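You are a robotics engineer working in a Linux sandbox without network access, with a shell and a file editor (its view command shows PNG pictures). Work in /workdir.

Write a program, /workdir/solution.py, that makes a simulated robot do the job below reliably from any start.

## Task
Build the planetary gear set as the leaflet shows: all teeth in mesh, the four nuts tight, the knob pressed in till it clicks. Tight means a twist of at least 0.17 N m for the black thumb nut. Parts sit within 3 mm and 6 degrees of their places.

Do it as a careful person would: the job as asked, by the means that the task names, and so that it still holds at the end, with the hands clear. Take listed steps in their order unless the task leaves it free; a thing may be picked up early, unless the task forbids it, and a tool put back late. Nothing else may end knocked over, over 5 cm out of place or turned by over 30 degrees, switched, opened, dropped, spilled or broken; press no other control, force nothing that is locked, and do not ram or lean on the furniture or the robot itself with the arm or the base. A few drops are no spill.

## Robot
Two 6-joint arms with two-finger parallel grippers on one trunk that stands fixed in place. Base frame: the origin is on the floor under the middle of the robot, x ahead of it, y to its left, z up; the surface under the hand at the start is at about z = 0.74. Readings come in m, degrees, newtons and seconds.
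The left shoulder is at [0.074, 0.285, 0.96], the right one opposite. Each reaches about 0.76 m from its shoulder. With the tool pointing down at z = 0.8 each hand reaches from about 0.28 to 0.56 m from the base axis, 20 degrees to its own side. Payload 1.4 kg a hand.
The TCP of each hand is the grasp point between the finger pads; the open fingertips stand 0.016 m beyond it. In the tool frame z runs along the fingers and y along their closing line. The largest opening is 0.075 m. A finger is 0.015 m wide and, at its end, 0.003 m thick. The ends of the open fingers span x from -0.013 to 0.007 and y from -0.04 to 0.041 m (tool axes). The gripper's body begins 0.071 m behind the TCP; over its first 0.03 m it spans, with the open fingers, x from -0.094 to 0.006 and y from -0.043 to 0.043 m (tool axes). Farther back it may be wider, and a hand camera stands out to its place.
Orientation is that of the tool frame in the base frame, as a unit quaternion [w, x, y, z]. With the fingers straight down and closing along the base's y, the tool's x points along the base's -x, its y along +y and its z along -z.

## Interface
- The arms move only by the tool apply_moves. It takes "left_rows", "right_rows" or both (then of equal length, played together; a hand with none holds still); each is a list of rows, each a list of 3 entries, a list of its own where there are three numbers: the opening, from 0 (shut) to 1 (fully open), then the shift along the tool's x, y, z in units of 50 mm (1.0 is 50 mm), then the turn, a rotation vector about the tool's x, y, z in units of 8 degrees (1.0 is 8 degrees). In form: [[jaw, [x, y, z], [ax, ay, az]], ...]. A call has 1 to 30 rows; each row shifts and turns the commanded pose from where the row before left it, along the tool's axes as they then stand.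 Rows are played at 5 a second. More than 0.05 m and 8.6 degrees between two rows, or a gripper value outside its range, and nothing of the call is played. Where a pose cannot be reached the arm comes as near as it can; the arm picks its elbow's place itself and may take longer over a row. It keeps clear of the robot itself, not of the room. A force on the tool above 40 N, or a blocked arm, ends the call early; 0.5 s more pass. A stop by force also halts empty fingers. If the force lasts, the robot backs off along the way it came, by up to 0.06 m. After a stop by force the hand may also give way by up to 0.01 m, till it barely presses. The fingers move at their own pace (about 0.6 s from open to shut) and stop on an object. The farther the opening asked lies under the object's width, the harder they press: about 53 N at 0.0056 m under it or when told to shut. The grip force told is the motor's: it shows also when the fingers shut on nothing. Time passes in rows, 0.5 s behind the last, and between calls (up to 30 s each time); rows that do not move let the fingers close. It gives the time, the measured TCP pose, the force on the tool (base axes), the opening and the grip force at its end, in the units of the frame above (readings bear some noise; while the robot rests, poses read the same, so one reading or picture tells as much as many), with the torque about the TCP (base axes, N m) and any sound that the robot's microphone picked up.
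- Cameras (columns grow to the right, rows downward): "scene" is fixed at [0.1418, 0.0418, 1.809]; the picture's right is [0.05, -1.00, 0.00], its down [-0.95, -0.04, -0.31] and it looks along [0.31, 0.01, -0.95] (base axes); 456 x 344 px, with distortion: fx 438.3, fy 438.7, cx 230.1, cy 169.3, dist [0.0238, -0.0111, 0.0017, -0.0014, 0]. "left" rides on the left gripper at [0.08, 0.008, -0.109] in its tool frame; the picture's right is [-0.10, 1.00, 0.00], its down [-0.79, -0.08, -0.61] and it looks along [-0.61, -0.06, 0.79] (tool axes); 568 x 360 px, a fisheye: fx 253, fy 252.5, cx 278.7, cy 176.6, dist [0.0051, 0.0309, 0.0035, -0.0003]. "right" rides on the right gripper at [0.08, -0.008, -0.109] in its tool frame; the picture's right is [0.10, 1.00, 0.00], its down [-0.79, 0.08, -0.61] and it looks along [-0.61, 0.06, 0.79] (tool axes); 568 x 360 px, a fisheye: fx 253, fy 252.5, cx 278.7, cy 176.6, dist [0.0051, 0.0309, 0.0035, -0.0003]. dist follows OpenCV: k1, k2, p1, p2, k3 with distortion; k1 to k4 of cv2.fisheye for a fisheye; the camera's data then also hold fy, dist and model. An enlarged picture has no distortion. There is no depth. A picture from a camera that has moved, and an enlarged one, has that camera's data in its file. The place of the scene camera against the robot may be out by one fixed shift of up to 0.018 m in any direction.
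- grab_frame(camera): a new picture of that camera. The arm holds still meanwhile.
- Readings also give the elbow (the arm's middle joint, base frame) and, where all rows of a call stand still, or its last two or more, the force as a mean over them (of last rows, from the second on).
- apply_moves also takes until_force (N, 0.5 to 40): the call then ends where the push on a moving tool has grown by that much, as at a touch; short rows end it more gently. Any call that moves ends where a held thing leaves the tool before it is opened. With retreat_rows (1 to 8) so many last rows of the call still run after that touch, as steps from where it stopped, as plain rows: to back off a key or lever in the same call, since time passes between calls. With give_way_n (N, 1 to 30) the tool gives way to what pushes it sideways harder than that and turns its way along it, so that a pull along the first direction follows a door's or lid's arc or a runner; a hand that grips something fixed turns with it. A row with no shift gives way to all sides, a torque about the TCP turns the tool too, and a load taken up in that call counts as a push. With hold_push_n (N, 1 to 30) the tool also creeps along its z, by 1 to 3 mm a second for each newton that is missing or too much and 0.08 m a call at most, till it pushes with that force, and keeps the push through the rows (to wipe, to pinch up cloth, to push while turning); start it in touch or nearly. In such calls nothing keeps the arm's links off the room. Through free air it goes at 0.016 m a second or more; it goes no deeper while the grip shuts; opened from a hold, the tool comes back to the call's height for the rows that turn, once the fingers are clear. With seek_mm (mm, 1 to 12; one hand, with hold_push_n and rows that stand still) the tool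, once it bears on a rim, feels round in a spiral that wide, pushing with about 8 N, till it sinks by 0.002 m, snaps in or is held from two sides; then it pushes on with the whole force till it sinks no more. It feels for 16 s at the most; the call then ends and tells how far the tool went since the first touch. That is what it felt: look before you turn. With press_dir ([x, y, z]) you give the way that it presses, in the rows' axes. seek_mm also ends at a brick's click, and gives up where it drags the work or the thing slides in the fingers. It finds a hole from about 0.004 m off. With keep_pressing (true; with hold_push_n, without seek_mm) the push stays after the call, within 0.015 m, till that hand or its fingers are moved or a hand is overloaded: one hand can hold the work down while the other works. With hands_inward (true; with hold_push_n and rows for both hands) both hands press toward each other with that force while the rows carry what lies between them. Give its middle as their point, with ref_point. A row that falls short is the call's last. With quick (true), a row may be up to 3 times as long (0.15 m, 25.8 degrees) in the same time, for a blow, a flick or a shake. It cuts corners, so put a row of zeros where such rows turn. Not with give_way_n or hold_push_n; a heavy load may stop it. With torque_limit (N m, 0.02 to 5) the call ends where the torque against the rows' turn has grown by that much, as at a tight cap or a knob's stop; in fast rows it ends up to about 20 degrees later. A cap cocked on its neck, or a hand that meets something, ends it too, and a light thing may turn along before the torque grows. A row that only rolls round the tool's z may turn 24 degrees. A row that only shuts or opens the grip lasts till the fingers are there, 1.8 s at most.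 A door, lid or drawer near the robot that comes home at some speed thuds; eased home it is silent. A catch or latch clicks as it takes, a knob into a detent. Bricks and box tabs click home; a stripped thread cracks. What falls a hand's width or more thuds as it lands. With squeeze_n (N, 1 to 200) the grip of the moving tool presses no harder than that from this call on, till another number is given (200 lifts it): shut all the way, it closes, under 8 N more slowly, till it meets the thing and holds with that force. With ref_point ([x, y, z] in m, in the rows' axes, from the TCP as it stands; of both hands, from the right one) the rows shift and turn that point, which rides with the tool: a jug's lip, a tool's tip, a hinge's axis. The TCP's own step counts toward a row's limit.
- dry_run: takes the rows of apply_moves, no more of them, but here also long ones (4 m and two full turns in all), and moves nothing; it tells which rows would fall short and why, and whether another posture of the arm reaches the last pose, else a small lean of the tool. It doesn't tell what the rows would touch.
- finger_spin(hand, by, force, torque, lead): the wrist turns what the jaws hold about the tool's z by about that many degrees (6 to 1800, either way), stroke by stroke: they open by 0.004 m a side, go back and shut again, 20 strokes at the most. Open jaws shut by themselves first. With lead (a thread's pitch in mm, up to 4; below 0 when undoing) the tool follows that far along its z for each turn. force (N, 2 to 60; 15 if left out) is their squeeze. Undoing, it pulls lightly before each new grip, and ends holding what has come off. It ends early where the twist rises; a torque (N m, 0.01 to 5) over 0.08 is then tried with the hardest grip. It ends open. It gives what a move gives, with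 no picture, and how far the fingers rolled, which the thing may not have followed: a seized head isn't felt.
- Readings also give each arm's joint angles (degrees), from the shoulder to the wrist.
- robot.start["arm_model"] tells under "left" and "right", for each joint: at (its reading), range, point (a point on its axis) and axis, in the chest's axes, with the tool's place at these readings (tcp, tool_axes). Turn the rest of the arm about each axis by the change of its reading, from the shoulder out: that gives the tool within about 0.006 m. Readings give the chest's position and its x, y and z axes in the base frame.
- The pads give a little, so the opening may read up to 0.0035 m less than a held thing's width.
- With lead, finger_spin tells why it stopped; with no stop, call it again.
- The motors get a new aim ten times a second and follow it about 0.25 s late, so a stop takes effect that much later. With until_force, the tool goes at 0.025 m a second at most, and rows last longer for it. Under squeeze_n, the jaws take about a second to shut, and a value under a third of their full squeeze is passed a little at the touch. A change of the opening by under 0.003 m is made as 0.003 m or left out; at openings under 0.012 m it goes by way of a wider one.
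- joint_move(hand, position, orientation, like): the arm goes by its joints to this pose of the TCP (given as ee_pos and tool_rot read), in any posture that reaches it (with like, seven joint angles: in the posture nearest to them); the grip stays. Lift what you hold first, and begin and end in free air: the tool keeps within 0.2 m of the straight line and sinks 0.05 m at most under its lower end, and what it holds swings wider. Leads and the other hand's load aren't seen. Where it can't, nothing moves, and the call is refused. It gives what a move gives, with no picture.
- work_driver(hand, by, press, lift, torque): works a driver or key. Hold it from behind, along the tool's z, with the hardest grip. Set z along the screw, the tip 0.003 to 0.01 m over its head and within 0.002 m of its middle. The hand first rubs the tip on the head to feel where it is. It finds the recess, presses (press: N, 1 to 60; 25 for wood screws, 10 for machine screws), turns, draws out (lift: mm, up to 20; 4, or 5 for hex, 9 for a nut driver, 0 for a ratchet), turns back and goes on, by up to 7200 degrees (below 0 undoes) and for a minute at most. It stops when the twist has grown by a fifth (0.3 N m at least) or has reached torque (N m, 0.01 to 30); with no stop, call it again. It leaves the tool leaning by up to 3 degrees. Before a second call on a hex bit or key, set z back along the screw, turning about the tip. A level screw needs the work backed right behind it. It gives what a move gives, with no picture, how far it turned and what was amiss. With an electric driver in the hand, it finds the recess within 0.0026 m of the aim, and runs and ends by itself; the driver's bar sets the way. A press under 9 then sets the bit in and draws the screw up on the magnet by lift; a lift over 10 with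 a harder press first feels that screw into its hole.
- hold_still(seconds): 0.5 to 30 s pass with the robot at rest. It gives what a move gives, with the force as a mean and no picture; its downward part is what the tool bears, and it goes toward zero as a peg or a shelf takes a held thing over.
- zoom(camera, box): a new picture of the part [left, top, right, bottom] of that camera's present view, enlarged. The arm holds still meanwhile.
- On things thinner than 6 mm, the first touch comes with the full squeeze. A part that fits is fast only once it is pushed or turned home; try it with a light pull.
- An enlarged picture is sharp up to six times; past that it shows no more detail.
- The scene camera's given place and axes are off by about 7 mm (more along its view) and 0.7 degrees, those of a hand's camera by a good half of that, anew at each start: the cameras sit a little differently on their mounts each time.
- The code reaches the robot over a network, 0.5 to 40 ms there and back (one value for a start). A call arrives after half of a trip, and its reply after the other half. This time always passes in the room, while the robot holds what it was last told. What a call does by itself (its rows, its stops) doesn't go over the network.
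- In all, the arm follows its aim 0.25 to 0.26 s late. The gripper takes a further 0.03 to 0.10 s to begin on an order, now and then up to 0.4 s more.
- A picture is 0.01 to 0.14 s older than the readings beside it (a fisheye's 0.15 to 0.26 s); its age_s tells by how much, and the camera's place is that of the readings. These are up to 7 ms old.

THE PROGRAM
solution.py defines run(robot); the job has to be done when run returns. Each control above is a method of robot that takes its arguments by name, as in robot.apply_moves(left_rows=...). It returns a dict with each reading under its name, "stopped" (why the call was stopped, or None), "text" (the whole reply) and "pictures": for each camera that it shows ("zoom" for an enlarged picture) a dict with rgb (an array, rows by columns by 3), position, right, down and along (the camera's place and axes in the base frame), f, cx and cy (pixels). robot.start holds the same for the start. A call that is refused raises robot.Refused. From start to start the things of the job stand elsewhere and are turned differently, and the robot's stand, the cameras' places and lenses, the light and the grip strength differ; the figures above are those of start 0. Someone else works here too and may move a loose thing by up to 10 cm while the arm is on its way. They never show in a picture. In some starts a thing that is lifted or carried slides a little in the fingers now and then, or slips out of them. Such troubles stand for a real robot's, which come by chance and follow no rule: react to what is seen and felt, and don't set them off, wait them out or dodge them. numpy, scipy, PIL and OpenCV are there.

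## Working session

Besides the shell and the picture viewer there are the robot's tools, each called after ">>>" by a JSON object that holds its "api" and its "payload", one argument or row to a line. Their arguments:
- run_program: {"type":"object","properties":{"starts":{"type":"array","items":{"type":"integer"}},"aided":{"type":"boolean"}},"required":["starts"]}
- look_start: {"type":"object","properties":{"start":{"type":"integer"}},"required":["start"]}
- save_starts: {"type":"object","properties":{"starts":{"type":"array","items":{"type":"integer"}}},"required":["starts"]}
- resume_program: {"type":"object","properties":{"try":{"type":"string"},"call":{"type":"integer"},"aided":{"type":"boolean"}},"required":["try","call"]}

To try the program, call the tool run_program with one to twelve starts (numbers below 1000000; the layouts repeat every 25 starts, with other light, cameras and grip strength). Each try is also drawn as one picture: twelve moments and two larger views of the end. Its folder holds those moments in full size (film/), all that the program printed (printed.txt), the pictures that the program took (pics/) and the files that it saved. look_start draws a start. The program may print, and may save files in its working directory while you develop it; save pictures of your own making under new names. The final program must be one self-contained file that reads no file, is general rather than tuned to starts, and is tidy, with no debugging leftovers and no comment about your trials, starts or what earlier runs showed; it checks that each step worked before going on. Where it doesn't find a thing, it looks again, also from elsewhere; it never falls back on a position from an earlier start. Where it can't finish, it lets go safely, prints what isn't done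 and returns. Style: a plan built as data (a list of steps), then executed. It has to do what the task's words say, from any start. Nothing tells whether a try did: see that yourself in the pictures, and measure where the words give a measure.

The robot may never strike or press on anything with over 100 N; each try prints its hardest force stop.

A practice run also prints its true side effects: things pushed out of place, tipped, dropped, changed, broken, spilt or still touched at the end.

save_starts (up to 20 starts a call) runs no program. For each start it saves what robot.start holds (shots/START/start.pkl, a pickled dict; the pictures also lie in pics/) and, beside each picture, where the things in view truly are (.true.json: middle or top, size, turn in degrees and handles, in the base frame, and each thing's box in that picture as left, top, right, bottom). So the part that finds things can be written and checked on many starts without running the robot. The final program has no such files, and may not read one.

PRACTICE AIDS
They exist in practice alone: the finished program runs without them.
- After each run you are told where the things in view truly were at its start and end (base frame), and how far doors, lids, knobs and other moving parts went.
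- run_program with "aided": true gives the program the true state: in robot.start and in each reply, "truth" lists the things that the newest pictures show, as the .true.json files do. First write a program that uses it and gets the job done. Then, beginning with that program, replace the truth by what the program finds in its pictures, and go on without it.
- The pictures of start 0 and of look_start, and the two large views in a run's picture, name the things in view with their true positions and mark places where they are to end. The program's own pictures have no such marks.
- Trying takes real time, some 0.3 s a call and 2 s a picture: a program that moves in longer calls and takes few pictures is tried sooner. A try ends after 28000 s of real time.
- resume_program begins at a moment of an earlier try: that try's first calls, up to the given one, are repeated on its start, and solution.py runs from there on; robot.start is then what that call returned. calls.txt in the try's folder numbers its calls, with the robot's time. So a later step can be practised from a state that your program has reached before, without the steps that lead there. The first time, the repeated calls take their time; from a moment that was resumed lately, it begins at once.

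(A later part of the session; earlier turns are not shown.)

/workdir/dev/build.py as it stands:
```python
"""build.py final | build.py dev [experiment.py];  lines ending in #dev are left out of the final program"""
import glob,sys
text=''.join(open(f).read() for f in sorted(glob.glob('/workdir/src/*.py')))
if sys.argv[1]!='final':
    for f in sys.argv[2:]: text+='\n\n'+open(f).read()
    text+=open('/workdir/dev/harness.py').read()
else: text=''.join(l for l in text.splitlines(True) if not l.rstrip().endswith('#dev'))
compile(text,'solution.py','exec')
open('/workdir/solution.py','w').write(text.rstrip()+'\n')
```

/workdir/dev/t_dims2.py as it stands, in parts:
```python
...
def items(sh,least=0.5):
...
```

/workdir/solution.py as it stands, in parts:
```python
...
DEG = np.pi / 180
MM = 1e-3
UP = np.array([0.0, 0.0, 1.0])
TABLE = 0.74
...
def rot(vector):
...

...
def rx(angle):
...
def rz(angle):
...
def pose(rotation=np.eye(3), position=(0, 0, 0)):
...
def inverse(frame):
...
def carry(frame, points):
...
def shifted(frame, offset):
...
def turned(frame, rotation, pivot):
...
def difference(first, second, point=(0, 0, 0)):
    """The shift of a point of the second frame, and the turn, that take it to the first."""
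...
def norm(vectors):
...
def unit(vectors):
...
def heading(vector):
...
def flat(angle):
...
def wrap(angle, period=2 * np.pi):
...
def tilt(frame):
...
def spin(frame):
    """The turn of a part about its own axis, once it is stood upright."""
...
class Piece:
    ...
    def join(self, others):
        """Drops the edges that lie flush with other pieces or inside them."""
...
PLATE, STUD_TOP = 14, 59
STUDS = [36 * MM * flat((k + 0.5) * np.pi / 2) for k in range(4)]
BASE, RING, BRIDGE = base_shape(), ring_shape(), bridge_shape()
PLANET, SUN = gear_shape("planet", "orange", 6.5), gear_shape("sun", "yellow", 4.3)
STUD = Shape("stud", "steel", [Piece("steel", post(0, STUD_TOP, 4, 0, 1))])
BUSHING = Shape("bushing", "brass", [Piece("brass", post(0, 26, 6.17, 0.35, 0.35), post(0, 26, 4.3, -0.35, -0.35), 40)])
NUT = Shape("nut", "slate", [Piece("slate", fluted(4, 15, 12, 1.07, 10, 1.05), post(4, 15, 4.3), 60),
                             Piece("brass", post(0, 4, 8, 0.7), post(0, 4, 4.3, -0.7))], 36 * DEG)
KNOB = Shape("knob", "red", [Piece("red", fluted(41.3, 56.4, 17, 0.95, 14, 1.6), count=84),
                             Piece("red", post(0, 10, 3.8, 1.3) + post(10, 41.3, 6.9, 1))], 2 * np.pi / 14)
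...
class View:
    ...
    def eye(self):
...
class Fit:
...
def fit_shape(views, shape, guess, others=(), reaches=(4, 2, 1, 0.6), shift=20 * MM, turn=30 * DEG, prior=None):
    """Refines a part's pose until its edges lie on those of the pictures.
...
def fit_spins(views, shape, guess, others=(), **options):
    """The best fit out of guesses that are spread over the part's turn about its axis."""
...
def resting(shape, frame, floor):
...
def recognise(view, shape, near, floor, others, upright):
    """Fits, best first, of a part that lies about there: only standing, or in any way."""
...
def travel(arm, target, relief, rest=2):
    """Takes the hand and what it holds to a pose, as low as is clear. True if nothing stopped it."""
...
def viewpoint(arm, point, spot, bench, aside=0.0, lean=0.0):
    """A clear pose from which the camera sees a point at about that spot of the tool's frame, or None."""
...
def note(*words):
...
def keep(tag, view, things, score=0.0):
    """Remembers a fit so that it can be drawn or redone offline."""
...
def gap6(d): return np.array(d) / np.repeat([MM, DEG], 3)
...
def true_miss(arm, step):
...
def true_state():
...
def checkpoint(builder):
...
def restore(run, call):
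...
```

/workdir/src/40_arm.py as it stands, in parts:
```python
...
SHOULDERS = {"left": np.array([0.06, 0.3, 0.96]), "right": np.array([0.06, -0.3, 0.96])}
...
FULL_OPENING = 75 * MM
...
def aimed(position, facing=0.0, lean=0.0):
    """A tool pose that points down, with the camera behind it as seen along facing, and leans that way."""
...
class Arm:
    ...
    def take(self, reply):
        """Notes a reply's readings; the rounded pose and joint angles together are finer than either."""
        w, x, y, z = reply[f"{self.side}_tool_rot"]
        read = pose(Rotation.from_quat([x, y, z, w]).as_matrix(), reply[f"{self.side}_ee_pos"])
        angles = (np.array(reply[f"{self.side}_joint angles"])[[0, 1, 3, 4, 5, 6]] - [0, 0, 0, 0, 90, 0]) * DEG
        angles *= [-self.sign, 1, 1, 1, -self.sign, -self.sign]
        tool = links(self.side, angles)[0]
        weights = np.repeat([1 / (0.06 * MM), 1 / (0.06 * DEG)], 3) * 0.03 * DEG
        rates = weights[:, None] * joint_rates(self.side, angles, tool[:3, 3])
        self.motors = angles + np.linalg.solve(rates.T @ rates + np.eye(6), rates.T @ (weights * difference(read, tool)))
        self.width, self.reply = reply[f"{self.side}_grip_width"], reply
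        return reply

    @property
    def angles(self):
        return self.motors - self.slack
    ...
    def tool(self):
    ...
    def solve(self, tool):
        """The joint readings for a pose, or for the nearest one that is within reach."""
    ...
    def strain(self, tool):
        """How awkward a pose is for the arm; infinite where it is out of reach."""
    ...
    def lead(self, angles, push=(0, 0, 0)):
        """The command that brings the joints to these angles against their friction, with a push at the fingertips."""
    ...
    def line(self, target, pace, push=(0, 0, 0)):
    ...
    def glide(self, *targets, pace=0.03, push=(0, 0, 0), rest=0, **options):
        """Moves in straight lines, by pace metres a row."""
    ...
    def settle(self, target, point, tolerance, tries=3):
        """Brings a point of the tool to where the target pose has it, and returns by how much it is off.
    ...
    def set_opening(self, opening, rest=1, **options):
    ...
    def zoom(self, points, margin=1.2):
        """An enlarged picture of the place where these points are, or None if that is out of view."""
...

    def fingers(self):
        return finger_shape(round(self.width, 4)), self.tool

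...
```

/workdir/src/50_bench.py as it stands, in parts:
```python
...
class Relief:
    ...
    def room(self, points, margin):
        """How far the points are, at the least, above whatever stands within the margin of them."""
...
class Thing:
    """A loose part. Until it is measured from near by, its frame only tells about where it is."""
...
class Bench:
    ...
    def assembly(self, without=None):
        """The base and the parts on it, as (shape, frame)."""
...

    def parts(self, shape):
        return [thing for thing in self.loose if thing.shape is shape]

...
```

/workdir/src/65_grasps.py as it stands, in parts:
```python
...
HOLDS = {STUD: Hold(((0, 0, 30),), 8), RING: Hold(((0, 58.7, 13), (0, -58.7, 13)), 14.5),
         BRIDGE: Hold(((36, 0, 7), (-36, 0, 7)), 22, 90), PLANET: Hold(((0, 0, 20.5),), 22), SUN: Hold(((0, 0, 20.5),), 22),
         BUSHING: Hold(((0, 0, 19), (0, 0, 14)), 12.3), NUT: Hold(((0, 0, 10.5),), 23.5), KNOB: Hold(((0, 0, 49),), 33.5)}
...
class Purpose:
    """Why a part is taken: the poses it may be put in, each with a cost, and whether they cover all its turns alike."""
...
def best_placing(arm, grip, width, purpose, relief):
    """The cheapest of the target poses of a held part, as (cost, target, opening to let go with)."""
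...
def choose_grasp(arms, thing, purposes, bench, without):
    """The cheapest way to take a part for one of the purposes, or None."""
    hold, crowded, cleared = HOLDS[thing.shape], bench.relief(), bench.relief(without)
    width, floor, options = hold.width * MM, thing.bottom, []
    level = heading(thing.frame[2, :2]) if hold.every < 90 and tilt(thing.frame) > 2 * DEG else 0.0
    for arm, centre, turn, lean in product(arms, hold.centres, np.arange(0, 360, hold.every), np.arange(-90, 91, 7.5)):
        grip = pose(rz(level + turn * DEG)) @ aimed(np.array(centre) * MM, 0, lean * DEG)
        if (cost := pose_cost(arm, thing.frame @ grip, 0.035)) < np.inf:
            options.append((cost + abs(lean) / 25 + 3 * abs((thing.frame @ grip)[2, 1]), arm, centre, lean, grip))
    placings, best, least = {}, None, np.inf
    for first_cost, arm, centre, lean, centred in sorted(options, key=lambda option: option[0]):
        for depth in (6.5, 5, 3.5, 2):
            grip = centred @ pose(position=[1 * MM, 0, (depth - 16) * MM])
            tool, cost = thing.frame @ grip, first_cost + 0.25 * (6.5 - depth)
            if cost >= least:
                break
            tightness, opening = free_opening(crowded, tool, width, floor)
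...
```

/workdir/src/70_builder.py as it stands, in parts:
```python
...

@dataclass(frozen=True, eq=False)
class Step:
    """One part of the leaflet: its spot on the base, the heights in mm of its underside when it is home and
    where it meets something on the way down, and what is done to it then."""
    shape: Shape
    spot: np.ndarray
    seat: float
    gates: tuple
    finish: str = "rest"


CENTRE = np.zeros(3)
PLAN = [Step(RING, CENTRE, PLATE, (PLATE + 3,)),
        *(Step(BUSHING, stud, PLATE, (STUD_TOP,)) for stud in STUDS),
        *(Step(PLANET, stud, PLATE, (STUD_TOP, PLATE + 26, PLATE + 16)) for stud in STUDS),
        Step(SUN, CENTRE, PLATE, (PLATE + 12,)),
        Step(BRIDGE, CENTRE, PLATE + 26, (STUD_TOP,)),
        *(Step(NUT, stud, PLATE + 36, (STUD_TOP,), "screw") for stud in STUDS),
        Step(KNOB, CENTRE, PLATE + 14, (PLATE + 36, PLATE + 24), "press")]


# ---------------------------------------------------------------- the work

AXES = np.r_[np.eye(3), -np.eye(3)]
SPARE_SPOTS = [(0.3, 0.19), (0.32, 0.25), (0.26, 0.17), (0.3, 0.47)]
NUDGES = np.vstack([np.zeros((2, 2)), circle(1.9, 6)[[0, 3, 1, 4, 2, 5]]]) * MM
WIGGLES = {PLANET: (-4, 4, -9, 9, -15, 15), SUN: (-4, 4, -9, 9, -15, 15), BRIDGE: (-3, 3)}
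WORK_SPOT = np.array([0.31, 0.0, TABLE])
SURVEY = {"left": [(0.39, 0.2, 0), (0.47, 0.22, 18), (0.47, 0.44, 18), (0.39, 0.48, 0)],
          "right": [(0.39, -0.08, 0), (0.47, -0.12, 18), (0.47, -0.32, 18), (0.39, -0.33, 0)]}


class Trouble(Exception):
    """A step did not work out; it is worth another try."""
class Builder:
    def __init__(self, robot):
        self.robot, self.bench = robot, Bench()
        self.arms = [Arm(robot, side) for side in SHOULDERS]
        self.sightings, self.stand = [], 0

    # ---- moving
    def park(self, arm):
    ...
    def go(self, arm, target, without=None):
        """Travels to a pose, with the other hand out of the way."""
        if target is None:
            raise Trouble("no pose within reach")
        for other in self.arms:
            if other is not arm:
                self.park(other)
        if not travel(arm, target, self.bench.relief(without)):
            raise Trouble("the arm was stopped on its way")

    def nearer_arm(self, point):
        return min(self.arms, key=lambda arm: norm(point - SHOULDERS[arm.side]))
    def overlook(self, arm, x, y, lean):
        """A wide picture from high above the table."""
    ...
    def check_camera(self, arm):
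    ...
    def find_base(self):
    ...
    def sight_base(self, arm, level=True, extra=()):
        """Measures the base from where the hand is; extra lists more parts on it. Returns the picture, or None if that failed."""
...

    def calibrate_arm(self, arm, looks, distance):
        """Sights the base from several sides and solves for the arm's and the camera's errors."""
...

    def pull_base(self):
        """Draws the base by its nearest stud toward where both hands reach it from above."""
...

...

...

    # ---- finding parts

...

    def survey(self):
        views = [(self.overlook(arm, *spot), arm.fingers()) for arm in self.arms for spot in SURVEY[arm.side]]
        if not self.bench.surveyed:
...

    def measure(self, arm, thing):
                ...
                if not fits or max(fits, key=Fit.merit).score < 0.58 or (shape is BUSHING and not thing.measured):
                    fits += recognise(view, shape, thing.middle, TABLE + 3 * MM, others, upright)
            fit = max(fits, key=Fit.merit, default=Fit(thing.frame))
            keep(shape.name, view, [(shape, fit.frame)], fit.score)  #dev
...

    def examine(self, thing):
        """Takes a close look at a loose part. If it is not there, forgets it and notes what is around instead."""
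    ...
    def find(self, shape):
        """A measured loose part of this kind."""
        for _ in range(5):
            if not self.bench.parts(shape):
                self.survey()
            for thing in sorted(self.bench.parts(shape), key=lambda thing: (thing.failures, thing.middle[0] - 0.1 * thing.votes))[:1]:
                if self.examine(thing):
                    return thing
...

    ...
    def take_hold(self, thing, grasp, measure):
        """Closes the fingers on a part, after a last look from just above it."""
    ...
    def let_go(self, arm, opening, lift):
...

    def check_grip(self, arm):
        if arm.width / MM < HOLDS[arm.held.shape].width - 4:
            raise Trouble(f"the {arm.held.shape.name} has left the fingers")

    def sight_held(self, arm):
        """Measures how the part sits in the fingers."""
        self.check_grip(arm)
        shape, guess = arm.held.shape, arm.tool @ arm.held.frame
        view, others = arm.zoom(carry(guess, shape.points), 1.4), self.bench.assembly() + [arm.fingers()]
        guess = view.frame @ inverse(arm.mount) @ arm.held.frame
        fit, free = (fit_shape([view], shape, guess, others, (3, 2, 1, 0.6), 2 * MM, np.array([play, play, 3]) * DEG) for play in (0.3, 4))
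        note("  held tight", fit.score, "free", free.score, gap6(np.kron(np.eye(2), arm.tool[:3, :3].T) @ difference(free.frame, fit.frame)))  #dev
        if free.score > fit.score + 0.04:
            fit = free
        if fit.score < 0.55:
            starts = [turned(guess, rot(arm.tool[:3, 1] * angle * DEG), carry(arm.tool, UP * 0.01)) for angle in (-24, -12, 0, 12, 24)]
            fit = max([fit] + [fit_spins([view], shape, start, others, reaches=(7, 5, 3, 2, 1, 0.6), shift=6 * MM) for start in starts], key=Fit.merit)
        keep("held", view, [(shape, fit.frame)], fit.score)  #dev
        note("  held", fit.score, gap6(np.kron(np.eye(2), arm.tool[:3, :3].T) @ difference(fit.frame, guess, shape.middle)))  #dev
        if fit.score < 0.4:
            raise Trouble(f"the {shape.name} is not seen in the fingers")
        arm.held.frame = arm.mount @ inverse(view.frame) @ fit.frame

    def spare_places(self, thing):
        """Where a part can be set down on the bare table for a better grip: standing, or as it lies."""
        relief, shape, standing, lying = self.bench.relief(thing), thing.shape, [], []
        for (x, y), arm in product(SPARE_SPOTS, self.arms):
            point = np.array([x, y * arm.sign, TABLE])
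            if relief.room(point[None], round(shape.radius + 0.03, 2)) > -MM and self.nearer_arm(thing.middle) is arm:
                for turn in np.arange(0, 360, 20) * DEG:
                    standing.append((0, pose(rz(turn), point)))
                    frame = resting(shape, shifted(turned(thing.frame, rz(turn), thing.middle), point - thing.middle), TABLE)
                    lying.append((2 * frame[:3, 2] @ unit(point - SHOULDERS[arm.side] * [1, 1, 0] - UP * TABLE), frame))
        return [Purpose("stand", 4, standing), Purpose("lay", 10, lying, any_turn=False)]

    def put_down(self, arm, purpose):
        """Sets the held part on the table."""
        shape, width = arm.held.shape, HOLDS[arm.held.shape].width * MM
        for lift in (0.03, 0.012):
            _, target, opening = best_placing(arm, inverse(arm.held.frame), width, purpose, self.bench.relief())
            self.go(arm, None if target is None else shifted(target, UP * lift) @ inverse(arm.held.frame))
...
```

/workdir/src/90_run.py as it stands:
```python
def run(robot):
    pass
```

```bash
cd /workdir
cp src/70_builder.py tmp/70_old.py && python - <<'EOF'
p='src/70_builder.py'; s=open(p).read()

a=s.index("@dataclass(frozen=True, eq=False)"); b=s.index("# ---------------------------------------------------------------- the work")
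s=s[:a]+'''@dataclass(frozen=True, eq=False)
class Step:
    """One part of the leaflet, with its spot on the base. The heights, in mm, are those of its underside: where it
    meets something on the way down, where it rests when put in, and where it is home once it is finished."""
    shape: Shape
    spot: np.ndarray
    gates: tuple
    rest: float
    home: float
    finish: str = ""


CENTRE = np.zeros(3)
PLAN = [Step(RING, CENTRE, (PLATE + 3,), PLATE, PLATE),
        *(Step(BUSHING, stud, (STUD_TOP,), PLATE, PLATE) for stud in STUDS),
        *(Step(PLANET, stud, (STUD_TOP, PLATE + 26, PLATE + 16), PLATE, PLATE) for stud in STUDS),
        Step(SUN, CENTRE, (PLATE + 12,), PLATE, PLATE),
        Step(BRIDGE, CENTRE, (STUD_TOP,), PLATE + 26, PLATE + 26),
        *(Step(NUT, stud, (STUD_TOP,), STUD_TOP - 1.55, PLATE + 36, "tighten") for stud in STUDS),
        Step(KNOB, CENTRE, (PLATE + 36,), PLATE + 22, PLATE + 14, "press")]


'''+s[b:]
s=s.replace('''WORK_SPOT =''','''PITCH, TIGHT, MOST_PUSH = 1.25, 0.33, 32
WORK_SPOT =''')
s=s.replace('''          "right": [(0.39, -0.08, 0), (0.47, -0.12, 18), (0.47, -0.32, 18), (0.39, -0.33, 0)]}
''','''          "right": [(0.39, -0.08, 0), (0.47, -0.12, 18), (0.47, -0.32, 18), (0.39, -0.33, 0)]}
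NEAR_SURVEY = {"left": [(0.27, 0.42, -15), (0.27, 0.24, -15), (0.27, 0.1, -15), (0.42, 0.1, 10)],
               "right": [(0.27, -0.42, -15), (0.27, -0.24, -15), (0.27, -0.1, -15), (0.45, -0.45, 10)]}
''')
s=s.replace('''        self.sightings, self.stand = [], 0
''','''        self.sightings, self.stand, self.taken = [], 0, None
''')

a=s.index("    def pull_base(self):"); b=s.index("    # ---- finding parts")
s=s[:a]+'''    def pull_base(self, spots):
        """Draws the base by the nearest of these studs toward where both hands reach it from above."""
        def measure(arm, thing):
            self.need_base(arm)
            thing.frame = bench.base @ pose(position=spot)

        bench, way = self.bench, (WORK_SPOT - self.bench.base[:3, 3]) * [1, 1, 0]
        spot = max(spots, key=lambda stud: way @ bench.base[:3, :3] @ stud)
        stud, end = Thing(STUD, bench.base @ pose(position=spot)), WORK_SPOT + 0.032 * unit(way)
        purpose = Purpose("pull", 0, [(0, pose(stud.frame[:3, :3], end))], 0.05, 45, False)
        grasp = choose_grasp(self.arms, stud, [purpose], bench, BASE)
        if grasp is None:
            raise Trouble("the base is out of reach")
        arm = grasp.arm
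        self.take_hold(stud, grasp, measure)
        start, way, arm.held = arm.tool, (end - stud.frame[:3, 3]) * [1, 1, 0], None
        for offset in (way * [0.85, 0, 0], way):
            target = shifted(start, offset)
            if not arm.glide(target, pace=0.012, push=4.5 * unit((target - arm.goal)[:3, 3]), rest=1):
                break
        bench.base = shifted(bench.base, (arm.tool - start)[:3, 3] * [1, 1, 0])
        self.stand += 1
        self.let_go(arm, grasp.opening, 0.05)

    def draw_near(self):
        """Brings the base within easy reach, as long as it has a bare stud."""
        spots = [step.spot for step in PLAN if step.shape is BUSHING and step not in self.bench.built]
        for _ in range(3):
            if not spots or norm((self.bench.base[:3, 3] - WORK_SPOT)[:2]) < 0.04:
                break
            self.pull_base(spots)
            self.calibrate_arm(self.arms[0], [(0, 0), (-50, 20)], 0.12)
            note("pulled", self.bench.base[:3, 3] / MM, spin(self.bench.base) / DEG)  #dev

    def prepare(self):
        """Gets to know the cameras, the arms and the table, and brings the base within easy reach."""
        for arm in self.arms:
            self.park(arm)
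        for arm in self.arms:
            self.check_camera(arm)
        self.find_base()
        self.stand += 1
        first = self.nearer_arm(self.bench.base[:3, 3])
        for arm in sorted(self.arms, key=lambda arm: arm is not first):
            self.calibrate_arm(arm, [(0, 10), (-35, 25), (35, 0)], 0.15)
        self.survey(SURVEY)
        self.draw_near()
        self.calibrate_arm(self.arms[0], [(0, 35), (50, 10), (20, -20)], 0.12)
        misses = self.calibrate_arm(self.arms[1], [(0, 0), (-50, 20), (0, 35), (50, 10), (20, -20)], 0.12)
        note("calibrated", gap6(np.sqrt((misses ** 2).mean(0))))  #dev
        self.bench.loose = []
        self.survey(SURVEY)

'''+s[b:]
s=s.replace('''    def calibrate_arm(self, arm, looks, distance):''','''    def need_base(self, arm):
        if not self.sight_base(arm):
            raise Trouble("the base is not where it was")

    def calibrate_arm(self, arm, looks, distance):''')
s=s.replace('''    def survey(self):
        views = [(self.overlook(arm, *spot), arm.fingers()) for arm in self.arms for spot in SURVEY[arm.side]]''','''    def survey(self, spots):
        views = [(self.overlook(arm, *spot), arm.fingers()) for arm in self.arms for spot in spots[arm.side]]''')
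s=s.replace('''                    fits += recognise(view, shape, thing.middle, TABLE + 3 * MM, others, upright)
''','''                    for floor in self.bench.floors(thing.middle):
                        fits += recognise(view, shape, thing.middle, floor, others, upright)
''')
s=s.replace('''        for _ in range(5):
            if not self.bench.parts(shape):
                self.survey()
''','''        for _ in range(5):
            for spots in (SURVEY, NEAR_SURVEY):
                if not self.bench.parts(shape):
                    self.survey(spots)
''')

a=s.index("    def check_grip(self"); 
s=s[:a]+'''    def check_grip(self, arm):
        if arm.has_lost():
            raise Trouble(f"the {arm.held.shape.name} has left the fingers")

    def sight_held(self, arm):
        """Measures how the part sits in the fingers. True if it was made out."""
        self.check_grip(arm)
        shape, guess = arm.held.shape, arm.tool @ arm.held.frame
        view, others = arm.zoom(carry(guess, shape.points), 1.4), self.bench.assembly() + [arm.fingers()]
        guess = view.frame @ inverse(arm.mount) @ arm.held.frame
        fit, free = (fit_shape([view], shape, guess, others, (3, 2, 1, 0.6), 2 * MM, np.array([play, play, 3]) * DEG) for play in (0.3, 4))
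        note("  held tight", fit.score, "free", free.score, gap6(np.kron(np.eye(2), arm.tool[:3, :3].T) @ difference(free.frame, fit.frame)))  #dev
        if free.score > fit.score + 0.04:
            fit = free
        if fit.score < 0.55:
            starts = [turned(guess, rot(arm.tool[:3, 1] * angle * DEG), carry(arm.tool, UP * 0.01)) for angle in (-24, -12, 0, 12, 24)]
            fit = max([fit] + [fit_spins([view], shape, start, others, reaches=(7, 5, 3, 2, 1, 0.6), shift=6 * MM) for start in starts], key=Fit.merit)
        keep("held", view, [(shape, fit.frame)], fit.score)  #dev
        note("  held", fit.score, gap6(np.kron(np.eye(2), arm.tool[:3, :3].T) @ difference(fit.frame, guess, shape.middle)))  #dev
        if fit.score > 0.4:
            arm.held.frame = arm.mount @ inverse(view.frame) @ fit.frame
        return fit.score > 0.4

    def spare_places(self, thing):
        """Where a part can be set down on the bare table for a better grip: standing, or as it lies."""
        relief, shape, standing, lying = self.bench.relief(thing), thing.shape, [], []
        for (x, y), arm in product(SPARE_SPOTS, self.arms):
            point = np.array([x, y * arm.sign, TABLE])
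            if relief.room(point[None], round(shape.radius + 0.03, 2)) > -MM and norm(point - thing.middle) < 0.45:
                for turn in np.arange(0, 360, 20) * DEG:
                    standing.append((norm(point - thing.middle), pose(rz(turn), point)))
                    frame = resting(shape, shifted(turned(thing.frame, rz(turn), thing.middle), point - thing.middle), TABLE)
                    lying.append((2 * frame[:3, 2] @ unit(point - SHOULDERS[arm.side] * [1, 1, 0] - UP * TABLE), frame))
        return [Purpose("lay", 10, lying, any_turn=False)] + [Purpose("stand", 4, standing)] * (shape is not KNOB)

    def put_down(self, arm, purposes):
        """Sets the held part on the table."""
        shape, width = arm.held.shape, HOLDS[arm.held.shape].width * MM
        for lift in (0.03, 0.012):
            options = [best_placing(arm, inverse(arm.held.frame), width, purpose, self.bench.relief()) for purpose in purposes]
            _, target, opening = min(options, key=lambda option: option[0])
            self.go(arm, None if target is None else shifted(target, UP * lift) @ inverse(arm.held.frame))
            self.sight_held(arm)
        arm.glide(shifted(target, -UP * 2.5 * MM) @ inverse(arm.held.frame), pace=0.002, rest=1)
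        thing = Thing(shape, resting(shape, arm.tool @ arm.held.frame, TABLE), 9, True, self.taken.failures)
        self.bench.loose.append(thing)
        self.let_go(arm, opening, 0.03)
        return thing

    def fetch(self, step):
        """Takes a part for this step, setting it down for a new grip where need be. Returns the arm that has it."""
        thing = self.find(step.shape)
        for _ in range(4):
            if thing.shape is BUSHING and thing.frame[:3, 2] @ (unit(thing.middle - SHOULDERS[self.nearer_arm(thing.middle).side])) > 0:
                thing.frame = thing.frame @ pose(rx(np.pi), 2 * BUSHING.middle)
            purposes = [self.fitting(step)] + self.spare_places(thing)
            grasp = choose_grasp(self.arms, thing, purposes, self.bench, thing)
            thing.failures += 1
            if grasp is None:
                break
            arm, self.taken = grasp.arm, thing
            note(" grasp", arm.side, grasp.purpose.name, "lean", 180 - tilt(thing.frame @ grasp.grip) / DEG, "in part", 180 - tilt(grasp.grip) / DEG, "open", grasp.opening / MM)  #dev
            self.take_hold(thing, grasp, self.still_there)
            self.bench.loose.remove(thing)
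            arm.glide(shifted(arm.goal, UP * 0.025), pace=0.008)
            self.check_grip(arm)
            if grasp.purpose is purposes[0]:
                return arm
            thing = self.put_down(arm, [grasp.purpose])
            thing.failures -= 1
            if not self.examine(thing):
                break
        raise Trouble(f"there is no good grip on the {step.shape.name}")

    # ---- fitting parts

    def meshing_turn(self, step):
        """The turn on the base at which a gear's teeth fall into the gaps of those that are there."""
        built = [(other.shape, frame) for other, frame in self.bench.built.items()]
        if step.shape is PLANET:
            ring, way = self.bench.built[PLAN[0]], heading(step.spot)
            return way + 3 * wrap(spin(ring) - way, RING.period) + ring[:3, 3] @ flat(way + np.pi / 2) / (18 * MM)
        turns = np.array([2 * heading(frame[:3, 3]) - spin(frame) for shape, frame in built if shape is PLANET]) + SUN.period / 2
        return np.angle(np.exp(12j * turns).sum()) / 12

    def places(self, step):
        """The frames on the base in which a step's part may rest."""
        if step.shape in (PLANET, SUN):
            turns = self.meshing_turn(step) + np.arange(12) * step.shape.period
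        else:
            turns = np.arange(45, 405, 90 if step.shape is BRIDGE else 15) * DEG
        return [pose(rz(turn), step.spot + UP * step.rest * MM) for turn in turns]

    def fitting(self, step):
        seats = [(0, self.bench.base @ place) for place in self.places(step)]
        return Purpose("fit", 0, seats, (step.gates[0] - step.rest + 8) * MM, 38 if step.shape is NUT else 90, step.shape is not BRIDGE)

    def line_up(self, arm, step):
        """Brings the held part just above its first gate, by sight. Returns its pose at rest, and the opening to let go with."""
        purpose, width = self.fitting(step), HOLDS[step.shape].width * MM
        _, seat, opening = best_placing(arm, shifted(inverse(arm.held.frame), UP * 2 * MM), width, purpose, self.bench.relief())
        if seat is None:
            raise Trouble(f"the {step.shape.name} sits badly in the fingers")
        place, above = inverse(self.bench.base) @ seat, pose(position=UP * (purpose.lift - 4 * MM))
        self.go(arm, shifted(seat @ above, UP * 4 * MM) @ inverse(arm.held.frame))
        if not self.sight_held(arm):
            raise Trouble(f"the {step.shape.name} is not seen in the fingers")
        for attempt in range(5):
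            self.check_grip(arm)
            self.need_base(arm)
            seat = self.bench.base @ place
            if step.shape not in (PLANET, SUN, BRIDGE):
                seat = seat @ pose(rz(spin(inverse(seat) @ arm.tool @ arm.held.frame)))
            miss = difference(seat @ above, arm.tool @ arm.held.frame)
            note(" miss", gap6(miss), true_miss(arm, step))  #dev
            if norm(miss[:2]) < (1.3 + 0.3 * attempt) * MM and norm(miss[3:]) < (1.2 + 0.3 * attempt) * DEG:
                return seat, opening
            arm.settle(seat @ above @ inverse(arm.held.frame), arm.held.frame[:3, 3], 1 * MM)
        raise Trouble(f"the {step.shape.name} could not be lined up")

    def height(self, arm):
        """How many mm the held part is above the underside of the base."""
        return (arm.tool @ arm.held.frame - self.bench.base)[2, 3] / MM

    def hand_for(self, arm, seat, level, turn=0):
        """The tool's pose with the held part straight above its seat, at a height in mm and turned by some degrees."""
        return shifted(seat @ pose(rz(turn * DEG)), UP * (self.bench.base[2, 3] + level * MM - seat[2, 3])) @ inverse(arm.held.frame)

    def sink(self, arm, step, seat, level):
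        """Lets the held part down to a height, with a few newtons and small turns where it sticks. True if it got there."""
        turns, stride = [0, *WIGGLES.get(step.shape, ())], 24
        while turns:
            before = self.height(arm)
            arm.glide(self.hand_for(arm, seat, max(level - 3.5, before - stride), turns[0]), pace=0.004 if turns[0] else 0.0013, rest=1)
            self.check_grip(arm)
            note("  sink", level, "turn", turns[0], "at", self.height(arm), gap6(difference(arm.tool @ arm.held.frame, seat))[[0, 1, 3, 4, 5]], arm.force)  #dev
            if self.height(arm) < level:
                return True
            if self.height(arm) > max(before - 3, before - stride + 5 if stride > 10 else 0):
                turns, stride = turns[1:], 10
        return False

    def catch_thread(self, arm, step, seat, _):
        """Turns a nut on the tip of its stud. True if it then withstands a light pull."""
        arm.play(arm.line(self.hand_for(arm, seat, step.rest), 0.001)
                 + arm.line(self.hand_for(arm, seat, step.rest - 0.5), 0.0002, (0, 0, -1.5))
                 + arm.line(self.hand_for(arm, seat, step.rest - 0.5, -CATCH_TURN), 0.025, (0, 0, -1.5)), 1)
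        low = self.height(arm)
        note("  turned on", low, gap6(difference(arm.tool @ arm.held.frame, seat)), arm.force, arm.twist)  #dev
        arm.glide(self.hand_for(arm, seat, low + 2, -CATCH_TURN), pace=0.001, push=(0, 0, 3), rest=1)
        self.check_grip(arm)
        note("  pulled", self.height(arm), arm.force)  #dev
        return self.height(arm) < low + 2.5

    def lower(self, arm, step, seat):
        """Takes the held part through its gates, pecking around where it stops on one. True once it is down."""
        go_through = self.catch_thread if step.shape is NUT else self.sink
        for gate in step.gates:
            for count, nudge in enumerate(NUDGES):
                aim = shifted(seat, [*nudge, 0])
                if count:
                    arm.glide(self.hand_for(arm, aim, gate + 4), pace=0.02)
                    arm.settle(self.hand_for(arm, aim, gate + 3), arm.held.frame[:3, 3], 1 * MM, 2)
                if go_through(arm, step, aim, max(gate - 4.5, step.rest + 1.2)):
                    break
            else:
                return False
            seat = aim
        return self.height(arm) < step.rest + 1.5 or step.shape is NUT or self.sink(arm, step, seat, step.rest + 1.5)

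    def inspect(self, arm, step, frame):
        """Looks for a part over its spot, and notes how the gears stand. Returns its frame on the base, if it is seen."""
        bench = self.bench
        if not (wide := self.sight_base(arm, extra=[(step.shape, frame)])):
            return None
        guess, others = bench.base @ frame, bench.assembly(step) + [arm.fingers()]
        view, play = arm.zoom(carry(guess, step.shape.points), 1.6), 1.5 if step.shape is RING else 0.4
        starts = [shifted(guess, UP * (level * MM - frame[2, 3])) for level in np.arange(step.home, step.gates[0] + 3, 4)]
        options = dict(shift=np.array([play, play, 10]) * MM, turn=np.array([2, 2, 20]) * DEG)
        fit = max((fit_shape([view], step.shape, start, others, (3, 2, 1), **options) for start in starts), key=Fit.merit)
        if step.shape not in (BUSHING, BRIDGE):
            fit = fit_spins([view], step.shape, fit.frame, others, reaches=(2, 1, 0.6), **options)
        keep("placed", view, [(step.shape, fit.frame)], fit.score)  #dev
        note(" placed", fit.score, gap6(difference(inverse(bench.base) @ fit.frame, frame)))  #dev
        for other in [other for other in bench.built if other.shape in (RING, PLANET) and step.shape is PLANET]:
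            around = bench.assembly(other) + [(step.shape, fit.frame), arm.fingers()]
            gear = fit_spins([wide], other.shape, bench.base @ bench.built[other], around, reaches=(2, 1, 0.7), shift=0.7 * MM, turn=np.array([0.3, 0.3, 20]) * DEG)
            note("  gear", gear.score, gap6(difference(inverse(bench.base) @ gear.frame, bench.built[other])))  #dev
            if gear.score > 0.4:
                self.note_built(other, inverse(bench.base) @ gear.frame, other.home)
        return inverse(bench.base) @ fit.frame if fit.score > 0.42 else None

    def note_built(self, step, found, level):
        self.bench.built[step] = pose(rz(spin(found)), [*(found[:2, 3] if step.shape is RING else step.spot[:2]), level * MM])

    def review(self, step, frame, arm=None):
        """Inspects a part's spot from where that hand is, then from other sides, until the part is seen."""
        found = self.inspect(arm, step, frame) if arm else None
        for aside, lean in ((0, 0), (45, 10), (-45, 10)):
            if found is None:
                point = carry(self.bench.base @ frame, step.shape.middle)
                arm = self.nearer_arm(point)
                arm.opening = FULL_OPENING
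                self.go(arm, viewpoint(arm, point, (0.02, 0, 0.08), self.bench, aside * DEG, lean * DEG))
                found = self.inspect(arm, step, frame)
        return found

    def accept(self, step, found):
        """Notes a part that was seen over its spot: as built if it is down, else as one to be taken again."""
        if found is not None and found[2, 3] < (step.rest + 3) * MM:
            self.note_built(step, found, step.rest)
        elif found is not None:
            self.bench.loose.append(Thing(step.shape, self.bench.base @ found, 9, True, -1))
        return step in self.bench.built

    def fit_part(self, step):
        arm = self.fetch(step)
        for _ in range(2):
            seat, opening = self.line_up(arm, step)
            if self.lower(arm, step, seat):
                break
        else:
            raise Trouble(f"the {step.shape.name} does not go in")
        frame = pose(rz(spin(inverse(self.bench.base) @ arm.tool @ arm.held.frame)), step.spot + UP * step.rest * MM)
        self.let_go(arm, opening, 0.05)
        arm.set_opening(FULL_OPENING, 3)
        if not self.accept(step, self.review(step, frame, arm)):
            raise Trouble(f"the {step.shape.name} is not in its place")

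    # ---- tightening and pressing

    def firm_up(self, arm):
        """Turns on by a few degrees at a time until the wrist bears the wanted twist. True if it came to that."""
        for _ in range(10):
            arm.glide(turned(arm.goal, rz(-3 * DEG), carry(arm.goal, [-1 * MM, 0, 0])), pace=0.008, rest=2)
            note("  firm", arm.twist, (arm.command - arm.motors)[5] / DEG, gap6(np.r_[0, 0, 0, arm.angles[3:]])[5], arm.heard)  #dev
            if arm.twist > TIGHT:
                return True
        return False

    def tighten(self, step):
        """Runs a nut down its stud stroke by stroke, the last part slowly, and makes it tight."""
        def hand(turn, level):
            return aimed(carry(bench.base, step.spot + UP * (level + 21) * MM), turn) @ pose(position=[1 * MM, 0, 0])

        def swing_of(arm):
            turns = heading(hand(0, 0)[:3, 3] - SHOULDERS[arm.side]) + np.arange(110, -111, -5) * DEG
            return [turn for turn in turns if arm.strain(hand(turn, step.rest)) < np.inf and abs(arm.solve(hand(turn, step.home))[5]) < 101 * DEG]

        bench, opening = self.bench, (HOLDS[NUT].width + 11) * MM
        arm = max(self.arms, key=lambda arm: min(len(swing_of(arm)), 30) - norm(arm.tool[:3, 3] - hand(0, 0)[:3, 3]))
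        turns, level, arm.opening = swing_of(arm), bench.built[step][2, 3] / MM, opening
        if len(turns) < 8:
            raise Trouble("the nut is out of reach")
        self.go(arm, hand(turns[0], level + 22))
        self.need_base(arm)
        arm.glide(hand(turns[0], level), pace=0.002, rest=1)
        arm.settle(hand(turns[0], level), UP * 0.01, 2 * MM, 2)
        while level > step.home - 1.2 * PITCH:
            arm.set_opening(0)
            if abs(arm.width / MM - HOLDS[NUT].width) > 4:
                raise Trouble("the nut was not gripped")
            stroke = [(turns[0], level)]
            while (left := stroke[-1][0] - turns[-1]) > DEG:
                turn = min(left, (23 if stroke[-1][1] > step.home + 0.5 * PITCH else 6) * DEG)
                stroke.append((stroke[-1][0] - turn, stroke[-1][1] - PITCH * turn / (2 * np.pi)))
            free = arm.play([arm.lead(arm.solve(hand(turn, max(low, step.home)))) for turn, low in stroke[1:]], quick=True, torque_limit=0.25)
            note("  stroke", level, (turns[0] - heading(-arm.tool[:3, 0])) / DEG % 360, arm.twist, arm.force, arm.width / MM, arm.reply["stopped"], arm.heard)  #dev
            tight = not free and self.firm_up(arm)
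            turn = turns[0] - (turns[0] - heading(-arm.tool[:3, 0]) + 0.5) % (2 * np.pi) + 0.5
            level -= PITCH * max(turns[0] - turn, 30 * DEG) / (2 * np.pi)
            self.note_built(step, bench.built[step], max(level, step.home))
            if tight:
                self.let_go(arm, opening, 0.05)
                return self.confirm(arm, step)
            arm.set_opening(opening)
            arm.play([arm.lead(arm.solve(hand(back, max(level, step.home)))) for back in np.linspace(turn, turns[0], 10)[1:]], quick=True)
        raise Trouble("the nut does not get tight")

    def press(self, step):
        """Presses the knob with the shut fingertips, harder and harder, until it clicks."""
        def hand(level):
            top = carry(self.bench.base, step.spot + UP * (level * MM + KNOB.height))
            return aimed(top, heading(top - SHOULDERS[arm.side]), 8 * DEG) @ pose(position=[1.4 * MM, 0, -16 * MM])

        def bear(*forces):
            return arm.play([arm.lead(arm.solve(hand(step.home)), (0, 0, -force)) for force in np.linspace(*forces, 7)[1:]], 2)

        arm, force, clicked = self.nearer_arm(self.bench.base[:3, 3]), 0, False
        arm.opening = 0.03
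        self.go(arm, hand(step.rest + 15))
        self.need_base(arm)
        arm.set_opening(0)
        arm.settle(hand(step.rest + 5), UP * 16 * MM, 1.2 * MM)
        arm.glide(hand(step.home), pace=0.0015)
        while force < MOST_PUSH and not clicked and bear(force, force + 4):
            force, clicked = force + 4, "click" in arm.heard
            note("  press", force, gap6(difference(arm.tool, hand(step.home), UP * 16 * MM)), arm.force, arm.heard)  #dev
        if arm.in_step:
            bear(force, 0)
        self.let_go(arm, 0, 0.05)
        self.confirm(arm, step)
        if not clicked and force < MOST_PUSH:
            raise Trouble("the knob has not clicked")

    def confirm(self, arm, step):
        """Sees that a finished part is home."""
        arm.set_opening(FULL_OPENING, 3)
        found = self.review(step, pose(self.bench.built[step][:3, :3], step.spot + UP * step.home * MM), arm)
        if found is None or found[2, 3] > (step.home + 3) * MM:
            raise Trouble(f"the {step.shape.name} is not home")
        self.note_built(step, found, step.home)

    # ---- the whole job

    def free_hands(self):
        """Sets down what the hands hold, notes where they lost something, and lifts them clear."""
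        for arm in self.arms:
            if arm.held and arm.has_lost():
                point = carry(arm.tool @ arm.held.frame, arm.held.shape.middle)
                self.bench.loose.append(Thing(arm.held.shape, pose(position=[*point[:2], self.bench.floors(point)[-1]]), 9, failures=-1))
                arm.held = None
            if arm.held:
                self.put_down(arm, self.spare_places(self.taken))
            elif arm.tool[2, 3] < TABLE + 0.13:
                self.let_go(arm, min(max(arm.opening, arm.width + 8 * MM), FULL_OPENING), 0.04)

    def recover(self, step):
        """After a mishap, finds out anew where the base is and whether the step's part is on it."""
        self.free_hands()
        arm = self.nearer_arm(self.bench.base[:3, 3])
        arm.opening = FULL_OPENING
        self.go(arm, viewpoint(arm, self.bench.base[:3, 3] + UP * 0.015, (0.025, 0, 0.12), self.bench))
        if not self.sight_base(arm):
            self.find_base()
            self.stand += 1
            self.calibrate_arm(self.nearer_arm(self.bench.base[:3, 3]), [(0, 10), (-35, 25), (35, 0)], 0.15)
        self.draw_near()
        level = self.bench.built.pop(step, None)
        if not any(thing.measured and self.bench.floors(thing.middle)[0] > TABLE + 0.01 for thing in self.bench.parts(step.shape)):
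            if self.accept(step, self.review(step, self.places(step)[0])) and level is not None:
                self.bench.built[step] = level

    def do(self, step):
        if step not in self.bench.built:
            self.fit_part(step)
        if step.finish:
            getattr(self, step.finish)(step)

    def persist(self, action, remedy, *arguments):
        """Tries an action again and again, with the remedy in between. True once it has worked."""
        for attempt in range(TRIES):
            try:
                if attempt:
                    remedy(*arguments)
                action(*arguments)
                return True
            except (Trouble, self.robot.Refused) as trouble:
                print(f"Trying again, as {trouble}.")
                note("TROUBLE", trouble, true_state())  #dev
        return False

    def withdraw(self):
        self.free_hands()
        for arm in self.arms:
            self.park(arm)

    def build(self, plan):
        """Works through the plan, and returns the steps that are not done."""
        left = list(plan)
        if self.bench.built or self.persist(self.prepare, self.free_hands):
            checkpoint(self)  #dev
            while left and self.persist(self.do, self.recover, left[0]):
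                left.pop(0)
                checkpoint(self)  #dev
        self.persist(self.withdraw, self.free_hands)
        return left
'''
s=s.replace("PITCH, TIGHT, MOST_PUSH = 1.25, 0.33, 32","PITCH, CATCH_TURN, TIGHT, MOST_PUSH, TRIES = 1.25, 45, 0.33, 32, 8")
s=s.replace('''        if not travel(arm, target, self.bench.relief(without)):
            raise Trouble("the arm was stopped on its way")
''','''        if not travel(arm, target, self.bench.relief(without)):
            self.check_grip(arm)
            raise Trouble("the arm was stopped on its way")
''')
s=s.replace("        if arm.has_lost():\n            raise","        if arm.held and arm.has_lost():\n            raise")
s=s.replace('''        if step not in self.bench.built:
            self.fit_part(step)
''','''        note("STEP", PLAN.index(step), step.shape.name)  #dev
        if step not in self.bench.built:
            self.fit_part(step)
            if step.finish: checkpoint(self)  #dev
''')
open(p,'w').write(s)

p='src/40_arm.py'; s=open(p).read()
s=s.replace('''        self.width, self.reply = reply[f"{self.side}_grip_width"], reply
        return reply
''','''        self.width, self.reply = reply[f"{self.side}_grip_width"], reply
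        self.force, self.twist = np.array(reply[f"{self.side}_contact_force"]), reply[f"{self.side}_torque"][2]
        self.heard = " ".join(line for line in reply.get("text", "").lower().splitlines() if "sound" in line or "click" in line)
        return reply
''')
s=s.replace('''    def fingers(self):''','''    def has_lost(self):
        """Whether the fingers have closed farther than the held part allows."""
        return self.width < (HOLDS[self.held.shape].width - 4.5) * MM

    def fingers(self):''')
open(p,'w').write(s)

p='src/50_bench.py'; s=open(p).read()
s=s.replace('''    def parts(self, shape):''','''    def floors(self, point):
        """The heights at which a part may lie there."""
        levels = [3] if np.abs(carry(inverse(self.base), point)[:2]).max() > 0.06 else []
        if norm((point - self.base[:3, 3])[:2]) < 0.1:
            levels += [PLATE] + [level for count, level in ((1, 28), (6, 39), (11, 50)) if len(self.built) >= count]
        return TABLE + np.array(levels) * MM

    def parts(self, shape):''')
open(p,'w').write(s)

p='src/65_grasps.py'; s=open(p).read()
s=s.replace('''    for arm, centre, turn, lean in product(arms, hold.centres, np.arange(0, 360, hold.every), np.arange(-90, 91, 7.5)):
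''','''    whims = np.random.default_rng(abs(thing.failures)).uniform(0, np.clip(thing.failures, 0, 3), 360)
    for arm, centre, turn, lean in product(arms, hold.centres, np.arange(0, 360, hold.every), np.arange(-90, 91, 7.5)):
''')
s=s.replace("options.append((cost + abs(lean) / 25 +","options.append((cost + whims[turn] + abs(lean) / 25 +")
open(p,'w').write(s)

open('src/90_run.py','w').write('''

def run(robot):
    left = Builder(robot).build(PLAN)
    print("Not done: " + ", ".join(step.shape.name for step in left) if left else "The gear set is built.")
''')
EOF
cat > exp/e4.py <<'EOF'
RESUME = ("024_start0", 22)
STEPS = [11, 15]
def experiment(robot):
    b = restore(*RESUME) if RESUME else Builder(robot)
    b.taken = getattr(b, "taken", None)
    left = b.build([PLAN[k] for k in STEPS] if STEPS else [s for s in PLAN if s not in b.bench.built or s.finish and b.bench.built[s][2, 3] > (s.home + 0.1) * MM])
    print("left", [s.shape.name for s in left])
EOF
python dev/build.py dev exp/e4.py; python -m pyflakes solution.py 2>&1 | head; sed -n '398,400p' runs/024_start0/calls.txt
```

```text
python3.13: No module named pyflakes
398 633.3 s zoom
399 633.6 s zoom
400 638.5 s apply_moves
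```

>>> {"api": "resume_program", "payload": {
  "try": "runs/024_start0",
  "call": 399,
  "aided": true
}}

```text
start 0: the program ran to its end; ended at 930 s after 137 calls; force stops 0; side effects: none; picture: runs/028_start0/film.png
truly, at the start (base frame, m): gear base middle [0.513, -0.01, 0.769], turned -9.0 degrees; ring gear middle [0.421, 0.398, 0.754], turned -142.0 degrees; sun gear middle [0.508, 0.169, 0.758], turned 133.0 degrees; cross bridge middle [0.527, 0.249, 0.751], turned 91.0 degrees; brass bushing middle [0.497, -0.128, 0.759], turned 106.0 degrees; planet gear middle [0.555, -0.162, 0.758], turned -90.0 degrees; brass bushing middle [0.598, -0.144, 0.753], turned 33.0 degrees; planet gear middle [0.582, -0.223, 0.758], turned -21.0 degrees; brass bushing middle [0.524, -0.392, 0.759], turned -174.0 degrees; planet gear middle [0.586, -0.298, 0.758], turned -154.0 degrees; brass bushing middle [0.479, -0.219, 0.759], turned 120.0 degrees; planet gear middle [0.569, -0.369, 0.758], turned 11.0 degrees; black thumb nut middle [0.459, -0.157, 0.753], turned 65.0 degrees; black thumb nut middle [0.444, -0.276, 0.753], turned 93.0 degrees; black thumb nut middle [0.497, -0.271, 0.753], turned -51.0 degrees; black thumb nut middle [0.481, -0.429, 0.75], turned 123.0 degrees
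truly, at the end (base frame, m): gear base middle [0.321, -0.002, 0.769], turned -57.0 degrees; ring gear middle [0.321, -0.001, 0.762], turned 156.0 degrees; sun gear middle [0.321, -0.002, 0.766], turned 54.0 degrees; cross bridge middle [0.32, -0.001, 0.785], turned 123.0 degrees; planet gear middle [0.328, 0.033, 0.766], turned -63.0 degrees; planet gear middle [0.314, -0.036, 0.766], turned 57.0 degrees; brass bushing middle [0.313, -0.037, 0.767], turned -74.0 degrees; planet gear middle [0.356, -0.009, 0.766], turned -2.0 degrees; brass bushing middle [0.328, 0.033, 0.767], turned -165.0 degrees; planet gear middle [0.286, 0.006, 0.766], turned 146.0 degrees; black thumb nut middle [0.453, -0.165, 0.753], turned 67.0 degrees; black thumb nut middle [0.328, 0.033, 0.797], turned 169.0 degrees; black thumb nut middle [0.494, -0.279, 0.753], turned -49.0 degrees; black thumb nut middle [0.483, -0.438, 0.75], turned 117.0 degrees; drive knob middle [0.321, -0.002, 0.796], turned -111.0 degrees; ring gear board middle [0.487, 0.304, 0.748], turned -87.0 degrees
left []
calls 138 wall 606 cpu 35
```

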